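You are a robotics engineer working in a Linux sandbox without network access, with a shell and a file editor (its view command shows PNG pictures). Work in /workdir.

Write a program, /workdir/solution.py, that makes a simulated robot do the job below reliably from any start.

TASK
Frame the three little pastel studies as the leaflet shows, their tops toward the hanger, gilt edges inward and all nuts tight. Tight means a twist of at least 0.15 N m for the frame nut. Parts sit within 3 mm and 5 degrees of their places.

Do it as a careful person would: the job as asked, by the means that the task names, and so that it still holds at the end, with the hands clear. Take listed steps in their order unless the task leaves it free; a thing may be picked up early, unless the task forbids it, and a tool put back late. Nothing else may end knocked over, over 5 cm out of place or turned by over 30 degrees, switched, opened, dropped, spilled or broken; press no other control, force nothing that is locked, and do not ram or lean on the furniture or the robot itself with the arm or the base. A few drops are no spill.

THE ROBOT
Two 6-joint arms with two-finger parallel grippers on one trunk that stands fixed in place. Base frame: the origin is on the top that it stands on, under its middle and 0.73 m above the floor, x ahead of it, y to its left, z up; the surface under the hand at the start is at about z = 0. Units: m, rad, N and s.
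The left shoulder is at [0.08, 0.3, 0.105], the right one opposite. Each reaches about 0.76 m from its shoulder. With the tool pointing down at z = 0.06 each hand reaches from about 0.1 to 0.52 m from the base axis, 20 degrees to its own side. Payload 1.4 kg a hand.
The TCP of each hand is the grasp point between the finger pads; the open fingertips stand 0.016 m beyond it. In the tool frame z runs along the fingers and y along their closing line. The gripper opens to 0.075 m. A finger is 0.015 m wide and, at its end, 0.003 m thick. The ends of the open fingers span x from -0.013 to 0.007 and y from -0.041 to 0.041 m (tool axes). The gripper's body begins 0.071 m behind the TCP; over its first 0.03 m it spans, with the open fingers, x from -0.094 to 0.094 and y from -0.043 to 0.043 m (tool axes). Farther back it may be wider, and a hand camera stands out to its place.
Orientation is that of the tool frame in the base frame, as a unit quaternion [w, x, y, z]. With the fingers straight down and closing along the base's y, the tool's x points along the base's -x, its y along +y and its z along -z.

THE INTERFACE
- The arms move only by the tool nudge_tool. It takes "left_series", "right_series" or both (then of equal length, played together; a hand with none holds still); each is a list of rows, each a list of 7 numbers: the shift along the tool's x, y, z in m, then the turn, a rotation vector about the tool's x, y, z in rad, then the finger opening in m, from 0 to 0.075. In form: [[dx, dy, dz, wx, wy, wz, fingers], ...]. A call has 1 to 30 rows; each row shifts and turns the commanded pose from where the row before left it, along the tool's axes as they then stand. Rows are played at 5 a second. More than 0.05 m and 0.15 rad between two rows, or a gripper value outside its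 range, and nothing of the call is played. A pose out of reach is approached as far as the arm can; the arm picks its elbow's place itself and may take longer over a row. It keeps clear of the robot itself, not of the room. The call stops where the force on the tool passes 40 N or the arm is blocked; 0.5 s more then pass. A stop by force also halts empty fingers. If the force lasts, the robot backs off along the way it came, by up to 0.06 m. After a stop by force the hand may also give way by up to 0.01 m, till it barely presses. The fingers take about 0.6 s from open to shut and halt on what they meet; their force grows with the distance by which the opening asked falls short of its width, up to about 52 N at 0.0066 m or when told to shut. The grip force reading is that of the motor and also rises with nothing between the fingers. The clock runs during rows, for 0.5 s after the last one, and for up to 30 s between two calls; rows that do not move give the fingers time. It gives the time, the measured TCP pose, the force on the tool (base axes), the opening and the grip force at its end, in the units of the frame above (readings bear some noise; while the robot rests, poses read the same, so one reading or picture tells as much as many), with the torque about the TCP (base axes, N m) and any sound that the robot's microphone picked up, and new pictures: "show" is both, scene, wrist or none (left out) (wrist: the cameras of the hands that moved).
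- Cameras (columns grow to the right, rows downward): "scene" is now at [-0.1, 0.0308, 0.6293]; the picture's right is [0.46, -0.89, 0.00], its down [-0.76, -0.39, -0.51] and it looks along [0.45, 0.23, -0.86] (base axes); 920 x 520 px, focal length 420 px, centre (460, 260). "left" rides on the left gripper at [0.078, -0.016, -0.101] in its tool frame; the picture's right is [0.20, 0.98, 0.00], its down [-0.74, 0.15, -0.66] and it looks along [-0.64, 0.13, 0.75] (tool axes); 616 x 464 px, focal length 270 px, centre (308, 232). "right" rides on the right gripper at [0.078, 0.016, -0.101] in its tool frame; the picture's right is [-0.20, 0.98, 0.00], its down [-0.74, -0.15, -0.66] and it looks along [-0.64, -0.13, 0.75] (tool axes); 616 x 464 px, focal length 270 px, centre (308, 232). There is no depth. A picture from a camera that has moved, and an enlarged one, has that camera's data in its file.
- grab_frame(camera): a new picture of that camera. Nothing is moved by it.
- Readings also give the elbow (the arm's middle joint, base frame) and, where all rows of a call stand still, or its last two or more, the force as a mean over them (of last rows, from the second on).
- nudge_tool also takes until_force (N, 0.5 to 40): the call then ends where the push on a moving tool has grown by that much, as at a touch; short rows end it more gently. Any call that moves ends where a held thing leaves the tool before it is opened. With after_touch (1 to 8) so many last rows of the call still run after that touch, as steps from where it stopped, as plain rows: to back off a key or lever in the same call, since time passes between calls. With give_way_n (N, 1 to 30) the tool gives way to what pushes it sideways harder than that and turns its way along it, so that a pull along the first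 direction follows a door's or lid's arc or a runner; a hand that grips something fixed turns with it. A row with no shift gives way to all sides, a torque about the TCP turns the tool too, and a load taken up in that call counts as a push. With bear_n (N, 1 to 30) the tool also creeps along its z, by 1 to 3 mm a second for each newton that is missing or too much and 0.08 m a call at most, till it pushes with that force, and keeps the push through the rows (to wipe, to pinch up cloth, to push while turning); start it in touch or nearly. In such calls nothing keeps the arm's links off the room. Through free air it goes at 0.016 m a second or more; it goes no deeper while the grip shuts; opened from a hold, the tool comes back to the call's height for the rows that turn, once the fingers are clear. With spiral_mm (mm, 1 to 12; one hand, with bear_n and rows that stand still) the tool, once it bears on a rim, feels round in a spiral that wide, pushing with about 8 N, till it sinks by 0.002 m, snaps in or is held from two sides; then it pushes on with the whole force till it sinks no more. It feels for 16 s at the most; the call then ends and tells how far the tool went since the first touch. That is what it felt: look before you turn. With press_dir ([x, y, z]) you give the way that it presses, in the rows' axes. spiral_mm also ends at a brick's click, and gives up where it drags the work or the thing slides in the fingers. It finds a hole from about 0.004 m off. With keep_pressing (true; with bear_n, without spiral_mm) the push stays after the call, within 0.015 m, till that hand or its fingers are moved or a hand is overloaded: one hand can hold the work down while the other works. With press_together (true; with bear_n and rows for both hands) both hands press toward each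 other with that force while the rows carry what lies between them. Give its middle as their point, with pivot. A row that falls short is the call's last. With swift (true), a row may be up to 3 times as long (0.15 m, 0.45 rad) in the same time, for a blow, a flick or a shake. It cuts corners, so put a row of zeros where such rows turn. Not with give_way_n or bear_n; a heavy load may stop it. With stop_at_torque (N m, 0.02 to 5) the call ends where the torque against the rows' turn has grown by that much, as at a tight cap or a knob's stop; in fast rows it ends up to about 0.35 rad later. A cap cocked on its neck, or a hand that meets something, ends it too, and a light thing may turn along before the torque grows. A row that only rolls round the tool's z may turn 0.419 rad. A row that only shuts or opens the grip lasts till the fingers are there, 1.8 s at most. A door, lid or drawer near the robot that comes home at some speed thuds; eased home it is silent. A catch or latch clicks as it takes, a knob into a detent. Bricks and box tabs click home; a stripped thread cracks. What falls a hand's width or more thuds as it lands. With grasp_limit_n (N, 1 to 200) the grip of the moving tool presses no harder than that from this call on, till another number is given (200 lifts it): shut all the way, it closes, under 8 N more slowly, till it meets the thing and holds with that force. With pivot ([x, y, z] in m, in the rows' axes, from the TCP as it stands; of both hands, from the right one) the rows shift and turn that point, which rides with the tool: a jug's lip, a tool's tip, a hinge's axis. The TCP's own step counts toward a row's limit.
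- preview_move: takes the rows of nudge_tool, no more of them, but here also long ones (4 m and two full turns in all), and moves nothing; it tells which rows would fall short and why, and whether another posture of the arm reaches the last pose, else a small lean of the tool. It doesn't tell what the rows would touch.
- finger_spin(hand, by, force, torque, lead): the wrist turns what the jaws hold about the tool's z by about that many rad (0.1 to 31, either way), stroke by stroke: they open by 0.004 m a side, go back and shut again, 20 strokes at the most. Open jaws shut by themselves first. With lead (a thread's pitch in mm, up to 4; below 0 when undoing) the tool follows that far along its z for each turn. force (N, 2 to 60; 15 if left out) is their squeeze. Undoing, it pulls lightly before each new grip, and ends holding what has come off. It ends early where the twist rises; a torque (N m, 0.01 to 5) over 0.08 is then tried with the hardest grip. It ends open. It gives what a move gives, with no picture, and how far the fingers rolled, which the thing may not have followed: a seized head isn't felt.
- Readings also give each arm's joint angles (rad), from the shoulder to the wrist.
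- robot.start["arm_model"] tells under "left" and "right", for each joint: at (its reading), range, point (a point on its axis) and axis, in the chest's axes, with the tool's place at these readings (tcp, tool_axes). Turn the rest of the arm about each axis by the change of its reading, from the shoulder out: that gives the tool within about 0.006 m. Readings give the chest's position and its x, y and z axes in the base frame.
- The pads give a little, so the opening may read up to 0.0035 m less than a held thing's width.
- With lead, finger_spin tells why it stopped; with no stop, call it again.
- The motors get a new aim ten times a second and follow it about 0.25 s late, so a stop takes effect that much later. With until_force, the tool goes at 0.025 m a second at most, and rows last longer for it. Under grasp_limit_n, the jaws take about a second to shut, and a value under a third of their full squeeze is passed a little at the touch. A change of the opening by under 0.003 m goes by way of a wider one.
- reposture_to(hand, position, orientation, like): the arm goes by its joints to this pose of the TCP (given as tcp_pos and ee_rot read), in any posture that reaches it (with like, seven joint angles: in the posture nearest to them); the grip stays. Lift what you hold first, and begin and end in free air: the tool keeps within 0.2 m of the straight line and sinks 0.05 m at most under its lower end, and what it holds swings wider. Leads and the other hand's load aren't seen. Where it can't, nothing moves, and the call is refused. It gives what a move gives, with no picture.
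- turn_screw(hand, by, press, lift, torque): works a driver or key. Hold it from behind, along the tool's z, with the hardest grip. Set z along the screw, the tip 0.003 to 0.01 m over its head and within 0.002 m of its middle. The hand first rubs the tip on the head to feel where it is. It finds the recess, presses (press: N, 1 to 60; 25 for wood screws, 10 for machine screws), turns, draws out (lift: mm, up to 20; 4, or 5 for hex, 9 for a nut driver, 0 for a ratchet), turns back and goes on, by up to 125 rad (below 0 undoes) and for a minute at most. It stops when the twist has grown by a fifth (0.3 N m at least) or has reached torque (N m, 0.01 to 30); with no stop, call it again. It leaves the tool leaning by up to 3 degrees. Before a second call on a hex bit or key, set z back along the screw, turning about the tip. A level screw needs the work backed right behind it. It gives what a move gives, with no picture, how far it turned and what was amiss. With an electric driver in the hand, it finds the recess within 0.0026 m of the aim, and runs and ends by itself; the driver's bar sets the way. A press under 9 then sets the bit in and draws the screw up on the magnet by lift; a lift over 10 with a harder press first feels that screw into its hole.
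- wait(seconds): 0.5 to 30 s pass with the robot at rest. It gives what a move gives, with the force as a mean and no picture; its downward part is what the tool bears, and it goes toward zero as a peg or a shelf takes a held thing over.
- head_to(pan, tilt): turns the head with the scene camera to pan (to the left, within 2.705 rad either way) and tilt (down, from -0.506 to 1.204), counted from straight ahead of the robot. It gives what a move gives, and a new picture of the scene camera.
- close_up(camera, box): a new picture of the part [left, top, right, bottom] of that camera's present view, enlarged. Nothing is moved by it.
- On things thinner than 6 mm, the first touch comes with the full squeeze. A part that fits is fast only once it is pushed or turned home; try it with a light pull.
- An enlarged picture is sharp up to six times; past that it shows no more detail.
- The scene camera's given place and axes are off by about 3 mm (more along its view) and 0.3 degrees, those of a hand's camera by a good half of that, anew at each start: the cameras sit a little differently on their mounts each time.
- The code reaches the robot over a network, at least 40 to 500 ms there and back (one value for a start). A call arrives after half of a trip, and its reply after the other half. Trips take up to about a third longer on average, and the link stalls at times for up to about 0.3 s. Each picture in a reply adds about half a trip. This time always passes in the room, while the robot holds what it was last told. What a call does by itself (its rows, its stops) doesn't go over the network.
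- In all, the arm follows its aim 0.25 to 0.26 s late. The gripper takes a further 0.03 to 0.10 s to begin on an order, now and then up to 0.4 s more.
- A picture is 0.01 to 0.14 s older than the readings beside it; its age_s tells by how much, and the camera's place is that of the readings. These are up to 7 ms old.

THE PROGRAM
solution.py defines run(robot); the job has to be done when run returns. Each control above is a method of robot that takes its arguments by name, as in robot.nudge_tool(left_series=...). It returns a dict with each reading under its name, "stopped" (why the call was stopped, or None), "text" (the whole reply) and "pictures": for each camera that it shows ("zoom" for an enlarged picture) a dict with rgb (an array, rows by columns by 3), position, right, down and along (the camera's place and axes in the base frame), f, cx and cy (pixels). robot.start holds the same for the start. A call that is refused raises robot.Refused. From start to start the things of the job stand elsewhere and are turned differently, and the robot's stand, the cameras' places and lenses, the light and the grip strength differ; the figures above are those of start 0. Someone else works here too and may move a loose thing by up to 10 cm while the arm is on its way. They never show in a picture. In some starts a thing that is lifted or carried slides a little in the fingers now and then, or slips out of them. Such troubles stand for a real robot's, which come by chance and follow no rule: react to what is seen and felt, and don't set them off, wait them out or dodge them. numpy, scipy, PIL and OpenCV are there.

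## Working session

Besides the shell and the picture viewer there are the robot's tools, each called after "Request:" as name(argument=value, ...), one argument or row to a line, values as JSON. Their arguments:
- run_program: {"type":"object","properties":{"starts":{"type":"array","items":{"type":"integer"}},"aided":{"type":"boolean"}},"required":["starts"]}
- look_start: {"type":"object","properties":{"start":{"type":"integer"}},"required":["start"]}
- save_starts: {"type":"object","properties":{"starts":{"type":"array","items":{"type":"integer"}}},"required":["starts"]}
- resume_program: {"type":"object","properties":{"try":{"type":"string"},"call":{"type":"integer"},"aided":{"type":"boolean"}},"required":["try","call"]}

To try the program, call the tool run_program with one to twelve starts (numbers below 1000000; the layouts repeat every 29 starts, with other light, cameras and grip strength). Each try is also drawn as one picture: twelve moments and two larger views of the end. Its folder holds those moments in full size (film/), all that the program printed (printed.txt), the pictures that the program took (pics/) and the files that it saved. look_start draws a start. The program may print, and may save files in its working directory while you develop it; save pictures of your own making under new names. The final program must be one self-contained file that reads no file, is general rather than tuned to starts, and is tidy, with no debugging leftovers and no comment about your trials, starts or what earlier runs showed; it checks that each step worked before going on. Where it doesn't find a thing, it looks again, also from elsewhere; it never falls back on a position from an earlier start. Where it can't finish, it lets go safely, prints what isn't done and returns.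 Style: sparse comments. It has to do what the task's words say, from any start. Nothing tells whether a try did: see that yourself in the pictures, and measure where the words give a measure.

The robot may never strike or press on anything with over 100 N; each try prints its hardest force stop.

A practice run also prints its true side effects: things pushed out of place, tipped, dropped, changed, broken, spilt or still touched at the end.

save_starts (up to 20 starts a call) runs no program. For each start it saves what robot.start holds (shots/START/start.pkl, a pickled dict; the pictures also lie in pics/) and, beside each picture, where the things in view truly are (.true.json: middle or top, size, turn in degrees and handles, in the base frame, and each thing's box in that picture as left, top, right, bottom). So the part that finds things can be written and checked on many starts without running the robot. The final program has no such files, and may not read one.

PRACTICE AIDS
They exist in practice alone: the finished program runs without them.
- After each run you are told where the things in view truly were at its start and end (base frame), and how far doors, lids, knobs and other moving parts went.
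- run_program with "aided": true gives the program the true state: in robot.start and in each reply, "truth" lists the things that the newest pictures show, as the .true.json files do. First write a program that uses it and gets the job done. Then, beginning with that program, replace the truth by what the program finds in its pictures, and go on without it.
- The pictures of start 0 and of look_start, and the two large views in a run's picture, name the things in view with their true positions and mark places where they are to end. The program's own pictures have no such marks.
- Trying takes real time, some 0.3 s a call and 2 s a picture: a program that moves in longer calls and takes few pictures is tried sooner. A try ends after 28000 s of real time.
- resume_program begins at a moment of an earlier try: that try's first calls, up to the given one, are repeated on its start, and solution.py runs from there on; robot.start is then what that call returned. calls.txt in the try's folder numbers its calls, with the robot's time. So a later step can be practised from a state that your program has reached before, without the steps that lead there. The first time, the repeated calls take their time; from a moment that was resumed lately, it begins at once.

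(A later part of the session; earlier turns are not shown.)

```bash
cd /workdir; wc -l src/* dev/*.py; cat src/a_geom.py src/b_shapes.py
```

```text
   103 src/a_geom.py
   215 src/b_shapes.py
   216 src/c_fit.py
    86 src/d_arm.py
    71 src/e_room.py
   122 src/f_find.py
   169 src/g_hand.py
   117 src/h_bench.py
   311 src/i_plan.py
   314 src/j_job.py
    10 dev/ana.py
    90 dev/dbg.py
    16 dev/fake.py
    46 dev/kin.py
    32 dev/lib.py
    17 dev/mont.py
    29 dev/mv.py
     7 dev/mv2.py
    10 dev/off.py
     9 dev/surv.py
    25 dev/t_a.py
    16 dev/t_b.py
    32 dev/t_c.py
    31 dev/t_d.py
    17 dev/t_e.py
    17 dev/t_f.py
    23 dev/t_find.py
    18 dev/t_g.py
    41 dev/t_glz.py
    29 dev/t_h.py
    25 dev/t_plan.py
    26 dev/vis.py
  2290 total
"""Frames three pastel studies with the left arm, guided by the scene and hand cameras."""
import functools
import itertools

import cv2
import numpy as np
from scipy.linalg import block_diag
from scipy.spatial import ConvexHull
from scipy.spatial.transform import Rotation

MM = 0.001
DEG = np.pi / 180
UP = np.array([0.0, 0.0, 1.0])


# ---------------------------------------------------------------- rigid motions

def turn(v):
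    return cv2.Rodrigues(np.array(v, float))[0]


def turn_of(R):
    return Rotation.from_matrix(R).as_rotvec()


def about_z(a):
    return turn([0, 0, a])


def frame(R=None, p=None):
    M = np.eye(4)
    if R is not None:
        M[:3, :3] = R
    if p is not None:
        M[:3, 3] = p
    return M


def inv(M):
    return frame(M[:3, :3].T, -M[:3, :3].T @ M[:3, 3])


def carry(M, X):
    return np.asarray(X, float) @ M[:3, :3].T + M[:3, 3]


def square(R):
    U, _, V = np.linalg.svd(R)
    return U @ V


def flat(x, y, z, yaw=0.0):
    return frame(about_z(yaw), [x, y, z])


def yaw_of(M):
    return np.arctan2(M[1, 0] - M[0, 1], M[0, 0] + M[1, 1])


def lean_of(M):
    return np.arccos(np.clip(M[2, 2], -1, 1))


def wrap(a):
    return (a + np.pi) % (2 * np.pi) - np.pi


def moved(M, d):
    """M shifted by d[:3] and turned about its own origin by d[3:], in base axes."""
    d = np.asarray(d, float)
    return frame(turn(d[3:]) @ M[:3, :3] if len(d) > 3 else M[:3, :3], M[:3, 3] + d[:3])


def gap(A, B):
    """The d for which moved(A, d) is B."""
    return np.r_[B[:3, 3] - A[:3, 3], turn_of(B[:3, :3] @ A[:3, :3].T)]


def raised(M, h):
    M = np.array(M)
    M[..., 2, 3] += h
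    return M


def swung(M, v, centre):
    """M turned by the rotation vector v about the point centre."""
    R = turn(v)
    return frame(R, centre - R @ centre) @ M


def between(A, B, step=0.015):
    """Poses along the straight way from A to B, without A."""
    d = gap(A, B)
    count = int(max(norm(d[:3]), norm(d[3:]) * 0.15) / step) + 1
    return np.array([moved(A, d * (k + 1) / count) for k in range(count)])


def norm(v):
    return np.linalg.norm(v, axis=-1)


def unit(v):
    return v / np.maximum(norm(v), 1e-12)[..., None]
# ---------------------------------------------------------------- shapes of the parts

BRIGHT = np.array([0.33, 0.34, 0.33])
YELLOW = np.array([0.55, 0.3, -0.85])
ANY = np.zeros(3)


class Solid:
    """A convex lump, for sight lines and clearances."""

    def __init__(self, corners):
        self.corners = np.array(corners, float)
        planes = ConvexHull(self.corners).equations
        self.planes = planes[np.unique(planes.round(5), axis=0, return_index=True)[1]]

    def hides(self, eye, X, slack=-0.3 * MM):
        n, d = self.planes[:, :3], self.planes[:, 3] - slack
        a, b = eye @ n.T + d, X @ n.T + d
        t = a / np.where(np.abs(a - b) < 1e-12, 1e-12, a - b)
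        enter = np.where((a > 0) & (b <= 0), t, 0).max(1)
        leave = np.where((a <= 0) & (b > 0), t, 1).min(1)
        return (enter < leave) & ~((a > 0) & (b > 0)).any(1)

    def distance(self, X):
        return (X @ self.planes[:, :3].T + self.planes[:, 3]).max(-1)


def block(x, y, z):
    return Solid([[a * MM, b * MM, c * MM] for a in x for b in y for c in z])


def post(x, y, r, z, sides=8):
    return Solid([[(x + r * np.cos(a)) * MM, (y + r * np.sin(a)) * MM, c * MM]
                  for a in np.arange(sides) * 2 * np.pi / sides for c in z])


class Shape:
    """Solids and edge samples in mm; the origin is the middle of the underside."""

    def __init__(self, name, length, width, height):
        self.name = name
        self.size = np.array([length, width, height]) * MM
        self.solids, self.rows, self.holes = [], [], np.zeros((0, 3))

    def sample(self, p, along, inward, colour, span, faces=(0, 0, 0, 0, 0, 0), weight=1.0, flank=0.0):
        self.rows.append(np.r_[np.array(p) * MM, along, inward, colour, faces, span * MM, weight, flank * MM])

    def line(self, a, b, inward, colour, **more):
        a, b = np.array(a, float), np.array(b, float)
        n = max(2, int(norm(b - a) / (3 if norm(b - a) < 40 else 5)))
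        for k in range(n):
            self.sample(a + (b - a) * (k + 1) / (n + 1), unit(b - a), inward, colour, norm(b - a) / n, **more)

    def rectangle(self, x, y, z, colour, **more):
        for k, s in enumerate((1, -1)):
            self.line([x[0], y[k], z], [x[1], y[k], z], [0, s, 0], colour, **more)
            self.line([x[k], y[0], z], [x[k], y[1], z], [s, 0, 0], colour, **more)

    def circle(self, x, y, z, r, colour, face=0, n=16, **more):
        for a in np.arange(n) * 2 * np.pi / n:
            out = np.array([np.cos(a), np.sin(a), 0])
            faces = np.r_[out, UP * face] if face else np.zeros(6)
            self.sample([x, y, z] + r * out, np.cross(UP, out), -out - UP * face, colour,
                        2 * np.pi * r / n, faces=faces, **more)

    def outline(self, x, y, z, colour, skip=None, **more):
        """The edges of a block, counted only where they bound its silhouette."""
        span, axes = np.array([x, y, z], float), np.eye(3)
        for k in range(3):
            i, j = (k + 1) % 3, (k + 2) % 3
            for u in (0, 1):
                for v in (0, 1):
                    a, b = np.zeros(3), np.zeros(3)
                    a[k], b[k] = span[k]
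                    a[i] = b[i] = span[i, u]
                    a[j] = b[j] = span[j, v]
                    if skip is None or not skip(*(a + b) / 2):
                        n1, n2 = axes[i] * (2 * u - 1), axes[j] * (2 * v - 1)
                        self.line(a, b, -n1 - n2, colour, faces=np.r_[n1, n2], **more)

    def rod(self, x, y, r, z, **more):
        """An upright cylinder, whose two flanks move with the viewer."""
        for flank in both(r):
            self.line([x, y, z[0]], [x, y, z[1]], [0, 0, 0], ANY, flank=flank, **more)

    def bore(self, places, z, r=3.2):
        self.holes = np.array([[x, y, 0] for x, y in places]) * MM
        for x, y in places:
            self.circle(x, y, z, r, -BRIGHT, weight=2.0)

    def done(self):
        rows = np.array(self.rows)
        self.p, self.along, self.inward, self.colour, self.n1, self.n2 = np.split(rows[:, :18], 6, axis=1)
        self.span, self.weight, self.flank = rows[:, 18:].T
        self.corners = np.vstack([s.corners for s in self.solids]) if self.solids else self.p
        return self


def both(v):
    return -v, v


MAT = 9 * MM
BOARD, POCKET_DEPTH, STUD_TOP, THREAD_END, PIN_TOP = 12, 3, 60, 41, 26
STUDS = [(x, y) for x in both(125) for y in both(68)]
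PINS = [(x, y) for x in both(125) for y in both(35)]
POCKETS = {'pear': -74, 'birch': 0, 'hill': 74}


def make_back():
    s = Shape('back', 270, 156, BOARD)
    s.solids = [block(both(135), both(78), (0, BOARD - POCKET_DEPTH))]
    s.solids += [post(x, y, 2.4, (BOARD, STUD_TOP), 6) for x, y in STUDS]
    s.solids += [post(x, y, 2.4, (BOARD, PIN_TOP), 6) for x, y in PINS]
    s.solids += [post(0, -90, 12, (0, 6))]
    s.circle(0, -90, 4, 12, YELLOW)
    for x, y in STUDS:
        s.rod(x, y, 2.5, (BOARD + 2, STUD_TOP - 2))
    s.rectangle(both(135), both(78), BOARD, BRIGHT)
    for x in POCKETS.values():
        s.rectangle((x - 26.7, x + 26.7), both(43.2), BOARD, -BRIGHT, weight=0.7)
    return s.done()


def make_study():
    s = Shape('study', 52, 85, 15)
    s.solids = [block(both(26), both(42.5), (0, 15))]
    s.rectangle(both(26), both(42.5), 15, ANY)
    s.outline(both(26), both(42.5), (0, 15), ANY, skip=lambda x, y, z: z > 14, weight=0.7)
    return s.done()


def make_spacer(name, length, hole):
    s = Shape(name, length, 20, 18)
    s.solids = [block(both(length / 2), both(10), (0, 18))]
    s.rectangle(both(length / 2), both(10), 18, BRIGHT)
    s.bore([(x, 0) for x in both(hole)], 18)
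    return s.done()


def make_moulding(name, length, hole, lap):
    """lap is the height range of the halved ends; the gilt strip lies toward +y."""
    s = Shape(name, length, 28, 14)
    mid = length / 2 - 29
    s.solids = [block(both(mid), both(14), (0, 14)), block(both(length / 2), both(14), lap)]
    s.outline(both(mid), both(14), (0, 14), -BRIGHT, skip=lambda x, y, z: abs(x) > 1 or y > 0 and z > 13)
    for ends in ((-length / 2, -mid), (mid, length / 2)):
        s.outline(ends, both(14), lap, -BRIGHT, skip=lambda x, y, z: abs(x) < mid + 1)
    s.rectangle(both(mid), (9, 14), 14, YELLOW, weight=1.5)
    s.bore([(x, 0) for x in both(hole)], lap[1])
    return s.done()


def make_glazing():
    s = Shape('glazing', 270, 156, 3)
    s.solids = [block(both(135), both(78), (0, 3))]
    for x, y in STUDS:
        s.circle(x, y, 3, 6, BRIGHT, n=24, weight=2.0)
    s.bore(STUDS, 3)
    return s.done()


def make_nut():
    s = Shape('nut', 24, 24, 14)
    s.solids = [post(0, 0, 11.3, (4, 14), 12), post(0, 0, 8, (0, 4))]
    s.circle(0, 0, 13.6, 11.7, YELLOW, face=1, n=32)
    s.circle(0, 0, 4, 11.7, YELLOW, face=-1, n=32)
    s.bore([(0, 0)], 14, 3.4)
    return s.done()


def make_leaflet():
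    """The origin is the middle of the foot; the sheet leans back toward -y."""
    s = Shape('leaflet', 420, 152, 263)
    s.solids = [Solid([[x * MM, y * MM, z * MM] for x in both(210) for y, z in ((0, 0), (-152, 0), (-152, 263))])]
    s.line([-210, 0, 0], [210, 0, 0], [0, -0.5, 0.87], BRIGHT, weight=0.3)
    s.line([-210, -152, 263], [210, -152, 263], [0, 0.5, -0.87], BRIGHT, weight=0.3)
    for x in both(210):
        s.line([x, 0, 0], [x, -152, 263], [-np.sign(x), 0, 0], BRIGHT, weight=0.3)
    return s.done()


def make_rest():
    s = Shape('rest', 160, 70, 26)
    for x, y, z in (((-80, -60), both(35), (0, 26)), ((60, 80), both(35), (0, 26)), (both(60), both(15), (0, 13))):
        s.solids.append(block(x, y, z))
        s.outline(x, y, z, YELLOW)
    return s.done()


BACK, STUDY, GLAZING, NUT = make_back(), make_study(), make_glazing(), make_nut()
LEAFLET, REST = make_leaflet(), make_rest()
LONG_SPACER = make_spacer('long spacer', 270, 125)
SHORT_SPACER = make_spacer('short spacer', 114, 35)
LONG_MOULDING = make_moulding('long moulding', 278, 125, (0, 7))
SHORT_MOULDING = make_moulding('short moulding', 164, 68, (7, 14))

PALM = block((-84, -4), both(45), (-92, -66))
LENS = Solid([np.array([0.085, -0.0175, -0.109]) + 0.016 * (a * np.array([0.2, 0.98, 0])
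              + b * np.array([-0.74, 0.15, -0.66]) + 0.6 * c * np.array([-0.64, 0.13, 0.75]))
              for a in both(1) for b in both(1) for c in both(1)])
STRUT = Solid([[x * MM, (y + dy) * MM, (z + dz) * MM] for x, y, z in ((-20, 0, -135), (82, -17, -120))
               for dy in both(7) for dz in both(7)])


WRIST = post(-44, 0, 36, (-200, -92))


def fingers(opening):
    """Two wedges and their slides, in the tool's frame."""
    h = opening / MM / 2
    wedge = [(6, 0, 17), (-3, 0, 17), (6, 3, 17), (-3, 3, 17), (-14, 0, 2), (9, 0, -66), (-44, 0, -66),
             (-44, 0, -50), (9, 26, -50), (9, 26, -66), (-44, 26, -66)]
    solids = [Solid([[x * MM, s * (h + y) * MM, z * MM] for x, y, z in wedge]) for s in both(1)]
    return solids + [block((-44, 9), (h - 38, h + 26), (-76, -63)), block((-92, -40), (-h - 26, 38 - h), (-76, -63))]
```

```bash
cd /workdir; cat src/c_fit.py src/d_arm.py
```

```text
# ---------------------------------------------------------------- fitting shapes to pictures

class Body:
    """A thing's pose, kept relative to the parent that it rides on, if any."""

    def __init__(self, shape, pose, name=''):
        self.shape, self.local, self.parent = shape, pose, None
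        self.name = name or (shape.name if shape else '')
        self.support, self.seen = 0.0, 0.0

    @property
    def pose(self):
        return self.local if self.parent is None else self.parent.pose @ self.local

    @pose.setter
    def pose(self, M):
        self.local = M if self.parent is None else inv(self.parent.pose) @ M

    def attach(self, parent):
        pose = self.pose
        self.parent = parent
        self.pose = pose

    def rides(self, other):
        return self is other or self.parent is not None and self.parent.rides(other)


class View:
    """A picture whose camera rides on the body mount, at offset."""

    def __init__(self, picture, mount, offset=np.eye(4), blockers=()):
        self.rgb = picture['rgb']
        self.soft = cv2.GaussianBlur(self.rgb.astype(np.float32), (0, 0), 0.9)
        self.f, self.centre = picture['f'], np.array([picture['cx'], picture['cy']]) - 0.5
        self.mount, self.offset, self.blockers = mount, offset, list(blockers)

    @property
    def pose(self):
        return self.mount.pose @ self.offset

    def project(self, X):
        d = carry(inv(self.pose), X)
        return self.centre + self.f * d[..., :2] / np.maximum(d[..., 2:], 1e-3)

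    def inside(self, X, border=2):
        uv = self.project(X)
        return ((uv > border) & (uv < np.array(self.rgb.shape[1::-1]) - 1 - border)).all(-1)

    def colours(self, uv):
        uv = np.asarray(uv, np.float32)
        grid = uv.reshape(uv.shape[0], -1, 2)
        return cv2.remap(self.soft, grid[..., 0], grid[..., 1], cv2.INTER_LINEAR,
                         borderMode=cv2.BORDER_REPLICATE).reshape(uv.shape[:-1] + (3,))

    def clear(self, X, bodies):
        """Which of the points X are in the picture and hidden by nothing."""
        free, eye = self.inside(X), self.pose[:3, 3]
        lumps = [(b.pose, b.shape.solids, -0.3 * MM) for b in bodies if b.shape is not GLAZING]
        lumps += [(carrier.pose, solids, slack) for carrier, solids, slack in self.blockers]
        for pose, solids, slack in lumps:
            back = inv(pose)
            local, origin = carry(back, X), carry(back, eye)
            for solid in solids:
                if free.any():
                    free[free] = ~solid.hides(origin, local[free], slack)
        return free


def camera_pose(picture):
    return frame(square(np.c_[picture['right'], picture['down'], picture['along']]), picture['position'])


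def edge_evidence(view, body, bodies, reach):
    """For each visible edge sample, the strongest image edges across it within reach (m)."""
    s, R, C = body.shape, body.pose[:3, :3], view.pose
    X = carry(body.pose, s.p)
    sight = unit(C[:3, 3] - X) @ R
    bulge = unit(np.cross(s.along, sight)) * s.flank[:, None]
    X, inward = X + bulge @ R.T, s.inward - unit(bulge)
    a, b = (s.n1 * sight).sum(1), (s.n2 * sight).sum(1)
    keep = np.flatnonzero((a * b < 0) | ~s.n1.any(1))
    keep = keep[view.clear(X[keep], bodies)] if len(keep) else keep
    if len(keep) < 3:
        return None
    X = X[keep]
    uv = view.project(X)
    step = view.project(X + s.along[keep] @ R.T * 0.1 * MM) - uv
    along = unit(step)
    across = np.c_[-along[:, 1], along[:, 0]]
    d = carry(inv(C), X)
    scale = view.f / d[:, 2]
    slope = (np.c_[across, -(across * d[:, :2]).sum(1) / d[:, 2]] * scale[:, None]) @ C[:3, :3].T
    sense = np.sign((slope * (inward[keep] @ R.T)).sum(1))
    length = norm(step) / (0.1 * MM) * s.span[keep]
    half = int(np.clip(reach * np.percentile(scale, 70), 4, 70))
    sideways = np.linspace(-0.4, 0.4, 5)[None, :] * np.clip(length, 1, 10)[:, None]
    grid = (uv[:, None, None] + np.arange(-half - 2, half + 3)[None, :, None, None] * across[:, None, None]
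            + sideways[:, None, :, None] * along[:, None, None])
    profile = view.colours(grid).mean(2)
    change = (profile[:, 2:] - profile[:, :-2]) / 2
    colour = s.colour[keep]
    signed = (change * colour[:, None]).sum(2) * sense[:, None]
    g = np.where(colour.any(1)[:, None], signed, norm(change) / np.sqrt(3))
    left, mid, right = g[:, :-2], g[:, 1:-1], g[:, 2:]
    peak = np.where((mid > left) & (mid >= right) & (mid > 0.8), mid, 0)
    best = np.argsort(-peak, axis=1)[:, :6]
    pick = lambda v: np.take_along_axis(v, best, 1)
    fine = 0.5 * pick(left - right) / np.minimum(pick(left - 2 * mid + right), -1e-6)
    height = pick(peak)
    strength = height / (height + 3.0) * np.sqrt(height / np.maximum(height[:, :1], 1e-6)).clip(0.45, 1)
    swell = sense * np.where(colour.sum(1) < -0.5, -1, 1) * np.hypot(0.3, 0.08 * MM * scale)
    return dict(view=view, body=body, X=X, slope=slope, scale=scale, swell=swell,
                at=best - half + np.clip(fine, -0.5, 0.5), strength=strength,
                weight=s.weight[keep] * np.minimum(1, length / 6))


class Problem:
    """Edge evidence, linear in the motions of the free bodies and in how much each outline looks swollen."""

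    def __init__(self, views, fitted, bodies, free, reach):
        self.found = [e for v in views for b in fitted for e in [edge_evidence(v, b, bodies, reach)] if e]
        rows = []
        for n, e in enumerate(self.found):
            J = np.zeros((len(e['X']), 6 * len(free) + len(self.found)))
            J[:, 6 * len(free) + n] = e['swell']
            for k, b in enumerate(free):
                sign = e['body'].rides(b) - e['view'].mount.rides(b)
                if sign:
                    J[:, 6 * k:6 * k + 6] = sign * np.c_[e['slope'], np.cross(e['X'] - b.pose[:3, 3], e['slope'])]
            rows.append(J)
        if rows:
            self.J = np.vstack(rows)
            for key in ('at', 'strength', 'weight', 'scale'):
                setattr(self, key, np.concatenate([e[key] for e in self.found]))
            self.noise = np.hypot(0.5, 0.15 * MM * self.scale)

    def match(self, d, blur):
        """Per sample: how well an image edge agrees after the motion d, and where that edge is."""
        width = np.hypot(2 * self.noise, blur * self.scale)
        fit = self.strength * np.exp(-0.5 * ((self.at - (self.J @ d)[:, None]) / width[:, None]) ** 2)
        k = fit.argmax(1)
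        rows = np.arange(len(k))
        return fit[rows, k], self.at[rows, k], width

    def settle(self, d, mean, stiffness, blurs):
        swells = len(self.found)
        d, mean, stiffness = np.pad(d, (0, swells)), np.pad(mean, (0, swells)), block_diag(stiffness, np.eye(swells))
        for blur in blurs:
            fit, at, width = self.match(d, blur)
            w = fit * self.weight / width ** 2
            information = (self.J * w[:, None]).T @ self.J + stiffness
            d = np.linalg.solve(information, self.J.T @ (w * at) + stiffness @ mean)
        score = self.match(d, blurs[-1])[0] @ self.weight - 0.5 * (d - mean) @ stiffness @ (d - mean)
        return score, d, information

    def candidates(self, mean, spread, blur, tries, rng):
        """The best of many motions drawn from the prior."""
        some = rng.permutation(len(self.J))[:500]
        offsets = np.arange(-90, 91)
        width = np.hypot(2 * self.noise, blur * self.scale)[some, None, None]
        table = (self.strength[some, :, None] * np.exp(-0.5 * ((self.at[some, :, None] - offsets) / width) ** 2)).max(1)
        table *= self.weight[some, None]
        draws = mean + (rng.standard_normal((tries, len(mean))) * rng.uniform(0.3, 1.3, (tries, 1))) @ spread.T
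        for shrink in (0.3, 0.12, 0):
            shift = np.clip(np.rint(draws @ self.J[some, :len(mean)].T).astype(int) + 90, 0, 180)
            best = draws[np.argsort(-table[np.arange(len(some)), shift].sum(1))[:24]]
            noise = rng.standard_normal((24 * 40, len(mean))) @ spread.T * shrink
            draws = np.vstack([best, np.repeat(best, 40, 0) + noise])
        return list(best[::2])


def fit(views, fitted, bodies, priors, reach, tries=0):
    """Moves the bodies in priors {body: covariance}, parents first, till the fitted ones match the views.

    Sets each fitted body's support (share of its visible edges found) and seen (their amount),
    and returns the covariance of the poses."""
    free = list(priors)
    expected = [b.local for b in free]
    spread = np.linalg.cholesky(block_diag(*priors.values()))
    stiffness = np.linalg.inv(spread @ spread.T)
    rng = np.random.default_rng(0)
    for b in fitted:
        b.support = b.seen = 0.0
    stages = [(reach, tries), (max(reach / 3, 2.5 * MM), 0), (2 * MM, 0)]
    for span, count in stages[0 if tries or reach > 3 * MM else 1:]:
        problem = Problem(views, fitted, bodies, free, span)
        if not problem.found:
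            return spread @ spread.T
        mean = np.concatenate([gap(b.pose, b.pose @ inv(b.local) @ M) for b, M in zip(free, expected)])
        blur = min(span / 5, 2.5 * MM)
        starts = [0 * mean] + (problem.candidates(mean, spread, blur, count, rng) if count else [])
        blurs = np.r_[blur, blur, blur, blur / 2, blur / 2, blur / 4, blur / 4, 0, 0] if span > 2 * MM else np.zeros(5)
        _, d, information = max((problem.settle(d, mean, stiffness, blurs) for d in starts), key=lambda r: r[0])
        for k, b in enumerate(free):
            b.pose = moved(b.pose, d[6 * k:6 * k + 6])
    agree = np.minimum(problem.match(d, 0.2 * MM)[0] / 0.45, 1)
    for e, a in zip(problem.found, np.split(agree, np.cumsum([len(e['X']) for e in problem.found]))):
        e['body'].support += a @ e['weight']
        e['body'].seen += e['weight'].sum()
    for b in fitted:
        b.support /= max(b.seen, 1e-6)
    return np.linalg.inv(information)[:len(spread), :len(spread)]


def lying(shift, yaw, lift=0.01 * MM, lean=0.005 * DEG):
    return np.diag([shift, shift, lift, lean, lean, yaw]) ** 2


def loose(shift, angle):
    return np.diag([shift] * 3 + [angle] * 3) ** 2


def in_axes(M, cov):
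    """A covariance given in the axes of M, in base axes."""
    R = block_diag(M[:3, :3], M[:3, :3])
    return R @ cov @ R.T
# ---------------------------------------------------------------- the arm's geometry

JOINTS = [0, 1, 3, 4, 5, 6]
# Balls round the hand's camera and body (middle, radius) that the upper arm's axis has to stay out of.
KEEP_OUT = np.array([[61, -25, -128, 72], [-28, -6, -69, 88]]) * MM


def spin(axis, a):
    """Rotations by the angles a about a coordinate axis."""
    a = np.asarray(a, float)
    i, j = (axis + 1) % 3, (axis + 2) % 3
    R = np.zeros(a.shape + (3, 3))
    R[..., axis, axis] = 1
    R[..., i, i] = R[..., j, j] = np.cos(a)
    R[..., j, i], R[..., i, j] = np.sin(a), -np.sin(a)
    return R


class Chain:
    """Closed-form kinematics, for one pose or for arrays of them."""

    def __init__(self, start):
        model = start['arm_model']['left']
        at, points = np.array(model['at'])[JOINTS], np.array(model['point'])[JOINTS]
        self.low, self.high = np.array(model['range'])[JOINTS].T
        self.foot = np.r_[points[0, :2], points[1, 2]] + start['chest position']
        self.hip = norm(points[1, :2] - points[0, :2])
        self.upper, self.fore = norm(points[2] - points[1]), norm(points[3] - points[2])
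        self.bend = np.arccos((points[3, 2] - points[2, 2]) / self.fore) - at[1] - at[2]
        link = spin(2, -at[0]) @ spin(1, at[1:4].sum()) @ UP
        self.wrist = (points[4] - points[3]) @ link
        self.hand = np.array(model['tool_axes']) @ (model['tcp'] - points[3] - self.wrist * link) * [1, 0, 1]

    def points(self, q):
        """Shoulder, elbow, wrist bend and wrist centre."""
        q = np.asarray(q, float)
        out = spin(2, -q[..., 0])[..., 0]
        slopes = (np.pi / 2 + 0 * q[..., 1], q[..., 1], q[..., 1] + q[..., 2] + self.bend, q[..., 1:4].sum(-1))
        links = [length * (np.sin(a)[..., None] * out + np.cos(a)[..., None] * UP)
                 for length, a in zip((self.hip, self.upper, self.fore, self.wrist), slopes)]
        return self.foot + np.cumsum(links, 0)

    def pose(self, q):
        q = np.asarray(q, float)
        M = np.zeros(q.shape[:-1] + (4, 4))
        R = spin(2, -q[..., 0]) @ spin(1, q[..., 1:4].sum(-1)) @ spin(0, np.pi / 2 - q[..., 4]) @ spin(2, -q[..., 5])
        M[..., :3, :3], M[..., :3, 3], M[..., 3, 3] = R, self.points(q)[3] + R @ self.hand, 1
        return M

    def joints(self, M):
        """The angles for M, and by how much the arm could still stretch (below zero: out of reach)."""
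        R = M[..., :3, :3]
        centre = M[..., :3, 3] - R @ self.hand - self.foot
        swing = np.arctan2(centre[..., 1], centre[..., 0])
        R = spin(2, -swing) @ R
        slope = np.arctan2(-R[..., 0, 2], -R[..., 2, 2]) + np.pi
        r = norm(centre[..., :2]) - self.hip - self.wrist * np.sin(slope)
        z = centre[..., 2] - self.wrist * np.cos(slope)
        far = np.hypot(r, z)
        elbow = np.arccos(np.clip((far ** 2 - self.upper ** 2 - self.fore ** 2) / (2 * self.upper * self.fore), -1, 1))
        lift = np.arctan2(r, z) - np.arctan2(self.fore * np.sin(elbow), self.upper + self.fore * np.cos(elbow))
        elbow = elbow - self.bend
        q = np.stack([-swing, lift, elbow, slope - lift - elbow, np.pi / 2 + np.arcsin(np.clip(R[..., 1, 2], -1, 1)),
                      -np.arctan2(R[..., 1, 0], R[..., 1, 1])], -1)
        return q, self.upper + self.fore - far

    def stretch(self, q):
        elbow = np.maximum(q[..., 2] + self.bend, 0)
        return self.upper + self.fore - np.sqrt(self.upper ** 2 + self.fore ** 2 + 2 * self.upper * self.fore * np.cos(elbow))

    def within(self, q):
        """The nearest angles that keep off the stops and leave the elbow bent."""
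        q = np.clip(q, self.low + 1 * DEG, self.high - 1 * DEG)
        q[2] = max(q[2], 10 * DEG - self.bend)
        return q

    def room(self, q):
        """The angle that is left to the nearest stop."""
        return np.minimum(q - self.low, self.high - q).min(-1)

    def elbow_room(self, q):
        """How far the hand keeps off the upper arm."""
        shoulder, elbow = self.points(q)[:2, ..., None, :]
        X, axis = spread_over(self.pose(q), KEEP_OUT[:, :3]) - shoulder, unit(elbow - shoulder)
        foot = np.clip((X * axis).sum(-1, keepdims=True), 0, self.upper) * axis
        return (norm(X - foot) - KEEP_OUT[:, 3]).min(-1)
```

```bash
cd /workdir; cat src/e_room.py src/f_find.py src/g_hand.py
```

```text
# ---------------------------------------------------------------- clearances

def skin(solids, step):
    """Points spread over the faces of the solids."""
    points = []
    for solid in solids:
        for a, b, c in solid.corners[ConvexHull(solid.corners).simplices]:
            n = int(max(norm(b - a), norm(c - a), norm(c - b)) / step * 1.5) + 1
            points += [a + ((b - a) * i + (c - a) * j) / n for i in range(n + 1) for j in range(n + 1 - i)]
    points = np.vstack([s.corners for s in solids] + [points])
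    corners = sum(len(s.corners) for s in solids)
    first = np.unique(np.rint(points / step), axis=0, return_index=True)[1]
    return points[np.union1d(first, np.arange(corners))]


@functools.lru_cache(None)
def hand_skin(opening_mm):
    """The finger ends, and the rest of the hand."""
    wedges = skin(fingers(opening_mm * MM)[:2], 5 * MM)
    near = wedges[:, 2] > -15 * MM
    return wedges[near], np.vstack([wedges[~near][::2], skin(fingers(opening_mm * MM)[2:] + [PALM, LENS, STRUT, WRIST], 12 * MM)])


@functools.lru_cache(None)
def part_skin(shape):
    return skin(shape.solids, 8 * MM)


def spread_over(poses, X):
    """The points X as carried by each of the poses."""
    return X @ np.swapaxes(poses[..., :3, :3], -1, -2) + poses[..., None, :3, 3]


class Relief:
    """The height of everything on the table, widened by a small and by a large margin."""
    CELL, CORNER, SIZE = 2 * MM, np.array([-0.15, -0.35]), (620, 520)

    def __init__(self, bodies, foot):
        top = np.full(self.SIZE, MAT, np.float32)
        for b in bodies:
            for solid in b.shape.solids:
                self.stamp(top, b.pose, solid)
        self.stamp(top, flat(*foot[:2], 0), post(0, 0, 42, (0, 100), 12))
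        disc = lambda n: cv2.getStructuringElement(cv2.MORPH_ELLIPSE, (n, n))
        self.fine, self.wide = cv2.dilate(top, disc(3)), cv2.dilate(top, disc(9))

    def stamp(self, top, pose, solid):
        corners = carry(pose, solid.corners)
        cells = np.rint((corners[:, :2] - self.CORNER) / self.CELL).astype(np.int32)
        low, high = np.maximum(cells.min(0), 0), np.minimum(cells.max(0) + 1, self.SIZE)
        if (high <= low).any():
            return
        mask = np.zeros(high - low, np.uint8)
        cv2.fillConvexPoly(mask, cv2.convexHull(np.ascontiguousarray((cells - low)[:, ::-1], np.int32)), 1)
        x, y = np.meshgrid(*(np.arange(low[k], high[k]) * self.CELL + self.CORNER[k] for k in (0, 1)), indexing='ij')
        height = np.full(mask.shape, corners[:, 2].max())
        for n, d in zip(solid.planes[:, :3] @ pose[:3, :3].T, solid.planes[:, 3]):
            if n[2] > 0.3:
                height = np.minimum(height, (n @ pose[:3, 3] - d - n[0] * x - n[1] * y) / n[2])
        area = top[low[0]:high[0], low[1]:high[1]]
        np.maximum(area, height * mask, out=area, casting='unsafe')

    def above(self, X, wide=True):
        """How far the lowest of the points X (last but one axis) is over the relief."""
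        cells = np.clip(((X[..., :2] - self.CORNER) / self.CELL + 0.5).astype(int), 0, np.array(self.SIZE) - 1)
        return (X[..., 2] - (self.wide if wide else self.fine)[cells[..., 0], cells[..., 1]]).min(-1)

    def hand(self, poses, opening):
        """The clearances of the finger ends and of the rest of the hand."""
        tips, rest = hand_skin(int(round(opening / MM)))
        return self.above(spread_over(poses, tips), False), self.above(spread_over(poses, rest))
# ---------------------------------------------------------------- finding parts anywhere on the table

# Mean colours of each study in five bands from its top down, in percent of the back's white.
PAINTINGS = {'hill': [[64, 74, 96], [73, 77, 92], [59, 62, 65], [77, 79, 56], [80, 80, 56]],
             'birch': [[100, 84, 54], [101, 84, 52], [80, 72, 56], [69, 62, 56], [80, 57, 42]],
             'pear': [[50, 43, 54], [50, 44, 54], [63, 61, 50], [89, 90, 78], [95, 94, 100]]}
BANDS = np.array([[[x, y, 15] for x in (-18, -6, 6, 18)] for y in (-34, -17, 0, 17, 34)]) * MM
TABLE = (0.06, 0.9), (-0.18, 0.44)


class Overhead:
    """The views as seen from straight above, level by level."""
    CELL, TURNS, PAD = 2 * MM, 16, 140

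    def __init__(self, views, bodies):
        self.views, self.levels, self.maps = views, {}, {}
        self.axes = [np.arange(a, b, self.CELL) for a, b in TABLE]
        self.grid = np.stack(np.meshgrid(*self.axes, indexing='ij'), -1)
        self.bodies = bodies

    def level(self, z):
        """Colours on the plane at height z, and where they are known."""
        if z not in self.levels:
            X = np.dstack([self.grid, np.full(self.grid.shape[:2], z)])
            rgb, known = np.zeros(X.shape, np.float32), np.zeros(X.shape[:2], bool)
            for view in sorted(self.views, key=lambda v: -v.f):
                new = view.inside(X) & ~known
                rgb[new] = np.mean([view.colours(view.project(X + [a, b, 0])) for a in both(0.5 * MM)
                                    for b in both(0.5 * MM)], 0)[new]
                known |= new
            coarse = X[::2, ::2].reshape(-1, 3)
            open_ = np.any([v.clear(coarse, self.bodies) for v in self.views], 0).reshape(X[::2, ::2].shape[:2])
            self.levels[z] = rgb, known & open_.repeat(2, 0).repeat(2, 1)[:len(X), :X.shape[1]]
        return self.levels[z]

    def edges(self, z, colour, k):
        """Per cell, 0 to 100: how clearly colour rises near it in the direction k."""
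        key = z, tuple(colour), k
        if key not in self.maps:
            rgb, known = self.level(z)
            tone, a = rgb @ colour.astype(np.float32), k * 2 * np.pi / self.TURNS
            gx, gy = np.gradient(tone)
            rise = np.maximum(gx * np.cos(a) + gy * np.sin(a) - 0.8 * np.abs(gy * np.cos(a) - gx * np.sin(a)), 0)
            near = cv2.dilate(np.where(known, 100 * rise / (rise + 6), 0).astype(np.uint8), np.ones((3, 3)))
            self.maps[key] = np.pad(np.where(known, near, 25), self.PAD)
        return self.maps[key]

    def window(self, padded, p):
        i, j = np.rint(p[:2] / self.CELL).astype(int) + self.PAD
        return padded[i:i + self.grid.shape[0], j:j + self.grid.shape[1]]

    def edge_score(self, shape, z, yaw):
        use = shape.colour.any(1) & (np.abs(shape.along[:, 2]) < 0.1) & (shape.n1[:, 2] + shape.n2[:, 2] >= 0)
        use &= (shape.p[:, 2] > 3.5 * MM) | (shape is GLAZING) | (shape is LEAFLET)
        index = np.flatnonzero(use)
        R, total = about_z(yaw), np.zeros(self.grid.shape[:2], np.float32)
        index = index[::len(index) // 90 + 1]
        for i in index:
            inward = R @ shape.inward[i]
            k = int(round(np.arctan2(inward[1], inward[0]) / (2 * np.pi) * self.TURNS)) % self.TURNS
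            total += self.window(self.edges(round(z + shape.p[i, 2], 3), shape.colour[i], k), R @ shape.p[i])
        return total / len(index) / 100

    def paint_score(self, name, white, z, yaw):
        key = 'paint', z
        if key not in self.maps:
            rgb = cv2.GaussianBlur(self.level(round(z + STUDY.size[2], 3))[0], (0, 0), 2) * np.float32(100 / white)
            self.maps[key] = np.pad(rgb, ((self.PAD,) * 2, (self.PAD,) * 2, (0, 0)))
        misfit = 0
        for band, colour in zip(BANDS @ about_z(yaw).T, np.float32(PAINTINGS[name])):
            misfit = misfit + np.square(sum(self.window(self.maps[key], p) for p in band) / len(band) - colour)
        return 1 - np.sqrt(misfit.sum(2) / 15) / 30

    def peaks(self, score, z, step, turns, count):
        """The best poses by score(yaw), no two of them alike."""
        found = []
        for yaw in np.arange(0, turns, step):
            s = score(yaw)
            i, j = np.nonzero((s == cv2.dilate(s, np.ones((7, 7)))) & (s > 0.3))
            found += [(s[i[k], j[k]], *self.grid[i[k], j[k]], yaw) for k in np.argsort(-s[i, j])[:count]]
        kept = []
        for s, x, y, yaw in sorted(found, reverse=True):
            if len(kept) < count and all(np.hypot(x - a, y - b) > 10 * MM or abs(wrap(yaw - c)) > 25 * DEG for a, b, c in kept):
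                kept.append((x, y, yaw))
        return [flat(x, y, z, yaw) for x, y, yaw in kept]

    def guesses(self, body, z, white, count):
        shape = body.shape
        if shape is STUDY:
            return self.peaks(lambda yaw: self.paint_score(body.name, white, z, yaw), z, 10 * DEG, 2 * np.pi, count)
        turns = 0.01 if shape is NUT else np.pi if shape in (LONG_SPACER, SHORT_SPACER, GLAZING) else 2 * np.pi
        return self.peaks(lambda yaw: self.edge_score(shape, z, yaw), z, 8 * MM / shape.size[0], turns, count)


def colour_at(views, X, bodies):
    """The median colour of those points X that some view shows."""
    colours = [v.colours(v.project(X))[v.clear(X, bodies)] for v in views]
    colours = np.vstack(colours)
    return np.median(colours, 0) if len(colours) else None


def overlap(a, b):
    """The share of the smaller body's skin that lies inside the other."""
    a, b = sorted((a, b), key=lambda body: body.shape.size.prod())
    X = carry(inv(b.pose) @ a.pose, part_skin(a.shape))
    return np.any([solid.distance(X) < 1 * MM for solid in b.shape.solids], 0).mean()


def search(overhead, body, others, heights, white=None, count=8):
    """Poses of body that the views bear out, the most convincing first."""
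    found = []
    for z in heights:
        for pose in overhead.guesses(body, z, white, count):
            trial = Body(body.shape, pose, body.name)
            if any(overlap(trial, b) > 0.3 for b in others):
                continue
            reach = (14 if body.shape in (STUDY, LEAFLET) else 6) * MM
            fit(overhead.views, [trial], others + [trial], {trial: lying(reach / 2, reach / body.shape.size[0], 1.5 * MM)},
                reach, 300)
            if trial.support > 0.6 and trial.seen > 0.12 * body.shape.weight.sum():
                found.append(trial)
    return sorted(found, key=lambda b: -b.support * b.seen / (b.seen + 10))
# ---------------------------------------------------------------- knowing and moving the hand

class Trouble(Exception):
    pass


def gaps(A, B):
    """gap for arrays of poses that differ little."""
    R = B[..., :3, :3] @ np.swapaxes(A[..., :3, :3], -1, -2)
    skew = (R - np.swapaxes(R, -1, -2))[..., [2, 0, 1], [1, 2, 0]] / 2
    return np.concatenate([B[..., :3, 3] - A[..., :3, 3], skew], -1)


class Calibration:
    """Learns where the hand truly is from its camera: joint offsets, a shift, and the camera's seat."""
    SIGMA = np.r_[np.array([1, 1.5, 1.5, 3.5, 3, 3]) * DEG, [20 * MM] * 3, [1.5 * MM] * 3, [0.2 * DEG] * 3]
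    PLAY = np.array([0.3, 0.6, 1.3, 0.9, 0.5, 0.7]) * DEG

    def __init__(self, chain, q):
        self.chain, self.x = chain, np.zeros(15)
        self.looks, self.miss, self.shyness = [], np.zeros(6), 4 * MM
        self.learn(q, chain.pose(q), loose(2.5 * MM, 30 * DEG))

    def model(self, x, q):
        M = self.chain.pose(q + x[:6])
        M[..., :3, 3] += x[6:9]
        return M @ frame(turn(x[12:]), x[9:12])

    def slopes(self, q):
        M = self.model(self.x, q)
        return np.stack([gaps(M, self.model(self.x + step, q)) for step in np.eye(15) * 1e-5], -1) / 1e-5

    def learn(self, q, pose, cov):
        self.looks.append((q, pose, np.linalg.inv(cov + loose(0.6 * MM, 0.15 * DEG))))
        qs, poses, weights = (np.array(column) for column in zip(*self.looks))
        crowd = np.exp(-norm(qs[:, None] - qs) ** 2 / 0.01).sum(1)
        for _ in range(4):
            J, miss = self.slopes(qs), gaps(self.model(self.x, qs), poses)
            surprise = np.einsum('ni,nij,nj->n', miss, weights, miss)
            W = weights / (crowd * np.sqrt(1 + surprise / 12))[:, None, None]
            self.cov = np.linalg.inv(np.einsum('nia,nij,njb->ab', J, W, J, optimize=True) + np.diag(self.SIGMA ** -2))
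            self.x = self.x + self.cov @ (np.einsum('nia,nij,nj->a', J, W, miss, optimize=True) - self.x / self.SIGMA ** 2)
        self.miss = gap(self.model(self.x, q), pose)
        self.miss *= min(1, 6 * MM / norm(self.miss[:3]))

    def near_miss(self, q):
        """What the model missed at the last look, as far as it still holds at q."""
        return self.miss * np.exp(-norm(q - self.looks[-1][0]) ** 2 / 0.5)

    def pose(self, q):
        return moved(self.model(self.x, q), self.near_miss(q))

    def offsets(self, q):
        """By how much the true joint angles differ from those read."""
        return self.chain.joints(self.model(self.x, q))[0] - q

    def doubt(self, q):
        J = self.slopes(q)
        return 2 * J @ self.cov @ J.T + J[:, :6] * self.PLAY ** 2 @ J[:, :6].T + loose(1.2 * MM, 0.3 * DEG)

    def solve(self, M):
        M = M @ inv(frame(turn(self.x[12:]), self.x[9:12]))
        M[..., :3, 3] -= self.x[6:9]
        q, stretch = self.chain.joints(M)
        return q - self.x[:6], np.minimum(stretch, self.chain.stretch(q - self.x[:6]))

    def joints(self, M):
        return self.solve(moved(M, -self.near_miss(self.solve(M)[0])))[0]

    def ease(self, M):
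        """For poses M: 1 well within reach, 0 at its limit, below 0 beyond."""
        q, stretch = self.solve(M)
        room = np.minimum(self.chain.room(q), self.chain.room(q + self.x[:6]))
        limits = (room - 2.5 * DEG) / (12 * DEG), (stretch - 4 * MM) / (25 * MM), self.elbow_room(q) / (20 * MM)
        return np.minimum(np.min(limits, 0), 1)

    def elbow_room(self, q):
        return self.chain.elbow_room(q + self.x[:6]) - self.shyness


class Hand:
    """The left arm. Its poses are true ones; q are joint angles as the motors read them."""

    def __init__(self, robot):
        self.robot, self.chain = robot, Chain(robot.start)
        self.note(robot.start)
        self.rebase()
        self.body, self.opening = Body(None, self.command, 'hand'), 75 * MM
        self.calibration = Calibration(self.chain, self.q)
        self.lens = inv(self.body.pose) @ camera_pose(robot.start['pictures']['left'])

    @property
    def pose(self):
        return self.body.pose

    def note(self, reply):
        read = self.chain.pose(np.array(reply['left_joint angles'])[JOINTS])
        read[:3, 3] = reply['left_tcp_pos']
        self.q = self.chain.joints(read)[0]
        self.width, self.force = reply['left_grip_width'], np.array(reply['left_force'])
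        self.torque = np.array(reply['left_ft_torque'])

    def update(self, reply):
        self.note(reply)
        self.body.pose = self.calibration.pose(self.q)
        return reply

    def play(self, path, opening=None, step=35 * MM, still=0, **options):
        """Commands the joint angles of path one after the other; returns why it stopped, if it did."""
        if opening is not None:
            self.opening = float(np.clip(opening, 0, 75 * MM))
        aims = [self.aim]
        for q, step in zip(path, np.broadcast_to(step, len(path))):
            q = self.chain.within(q)
            line = np.linspace(aims[-1], q, 9)
            d = gaps(self.chain.pose(line[:-1]), self.chain.pose(line[1:]))
            count = int(8 * max(norm(d[:, :3]).max() / step, norm(d[:, 3:]).max() / min(0.125, 5 * step))) + 1
            # The joints' offsets follow a change of posture only slowly.
            count = max(count, min(int(np.abs(np.diff(self.calibration.offsets(line), axis=0)).max() * 8 / DEG), 25))
            aims += list(np.linspace(aims[-1], q, count + 1)[1:])
        aims += aims[-1:] * still
        for k in range(1, len(aims), 30):
            rows = []
            for self.aim in aims[k:k + 30]:
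                M = inv(self.command) @ self.chain.pose(self.aim)
                row = np.r_[M[:3, 3], turn_of(M[:3, :3]), self.opening].round(4)
                self.command = self.command @ frame(turn(row[3:6]), row[:3])
                rows.append(row.tolist())
            reply = self.update(self.robot.nudge_tool(left_series=rows, **options))
            if reply['stopped'] or 'out of reach' in reply['text']:
                self.rebase()
                self.calibration.shyness += 4 * MM * ("robot's body" in reply['text'])
                return reply['stopped'] or 'out of reach'

    def rebase(self):
        self.aim, self.command, self.trim = self.q, self.chain.pose(self.q), np.zeros(6)

    def must(self, path, opening=None, **options):
        stop = self.play(path, opening, **options)
        if stop:
            raise Trouble(f'the arm stopped: {stop}')

    def go(self, poses, opening=None, **options):
        self.must([self.calibration.joints(M) + self.trim for M in poses], opening, **options)

    def grip(self, opening, **options):
        self.must([], opening, still=1, **options)

    def settle(self, goal, marks, tolerance, rise=0.0, calls=9):
        """Sinks by rise onto goal in short steps, trimming the aim till the points marks (in the hand) are there."""
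        for k in range(calls):
            left = max(rise - (k + 1) * 2 * MM, 0)
            q = self.calibration.joints(raised(goal, left))
            self.must([q + self.trim], step=10 * MM)
            self.trim = np.clip(self.trim + 0.6 * (q - self.q), -3 * DEG, 3 * DEG)
            miss = carry(self.pose, marks) - carry(goal, marks)
            if not left and norm(miss[:, :2]).max() < tolerance and np.abs(miss[:, 2]).max() < tolerance + 1 * MM:
                break
        return norm(miss[:, :2]).max()

    def lumps(self):
        """What of the arm may stand in a camera's way."""
        q = self.q + self.calibration.x[:6]
        centres = self.chain.points(q)
        centres = np.vstack([centres, centres[3] - 0.08 * (spin(2, -q[0]) @ spin(1, q[1:4].sum()))[:, 0]])
        ball = np.vstack([np.eye(3), -np.eye(3), unit(np.array(list(itertools.product(both(1), repeat=3)), float))])
        links = [Solid(np.vstack([a + ra * ball, b + rb * ball])) for a, b, ra, rb in
                 zip(centres, centres[1:], (0.05, 0.065, 0.05, 0.04), (0.065, 0.05, 0.05, 0.04))]
        return [(self.body, fingers(self.width) + [PALM, LENS, STRUT, WRIST], 6 * MM), (Body(None, np.eye(4)), links, 0.01)]
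```

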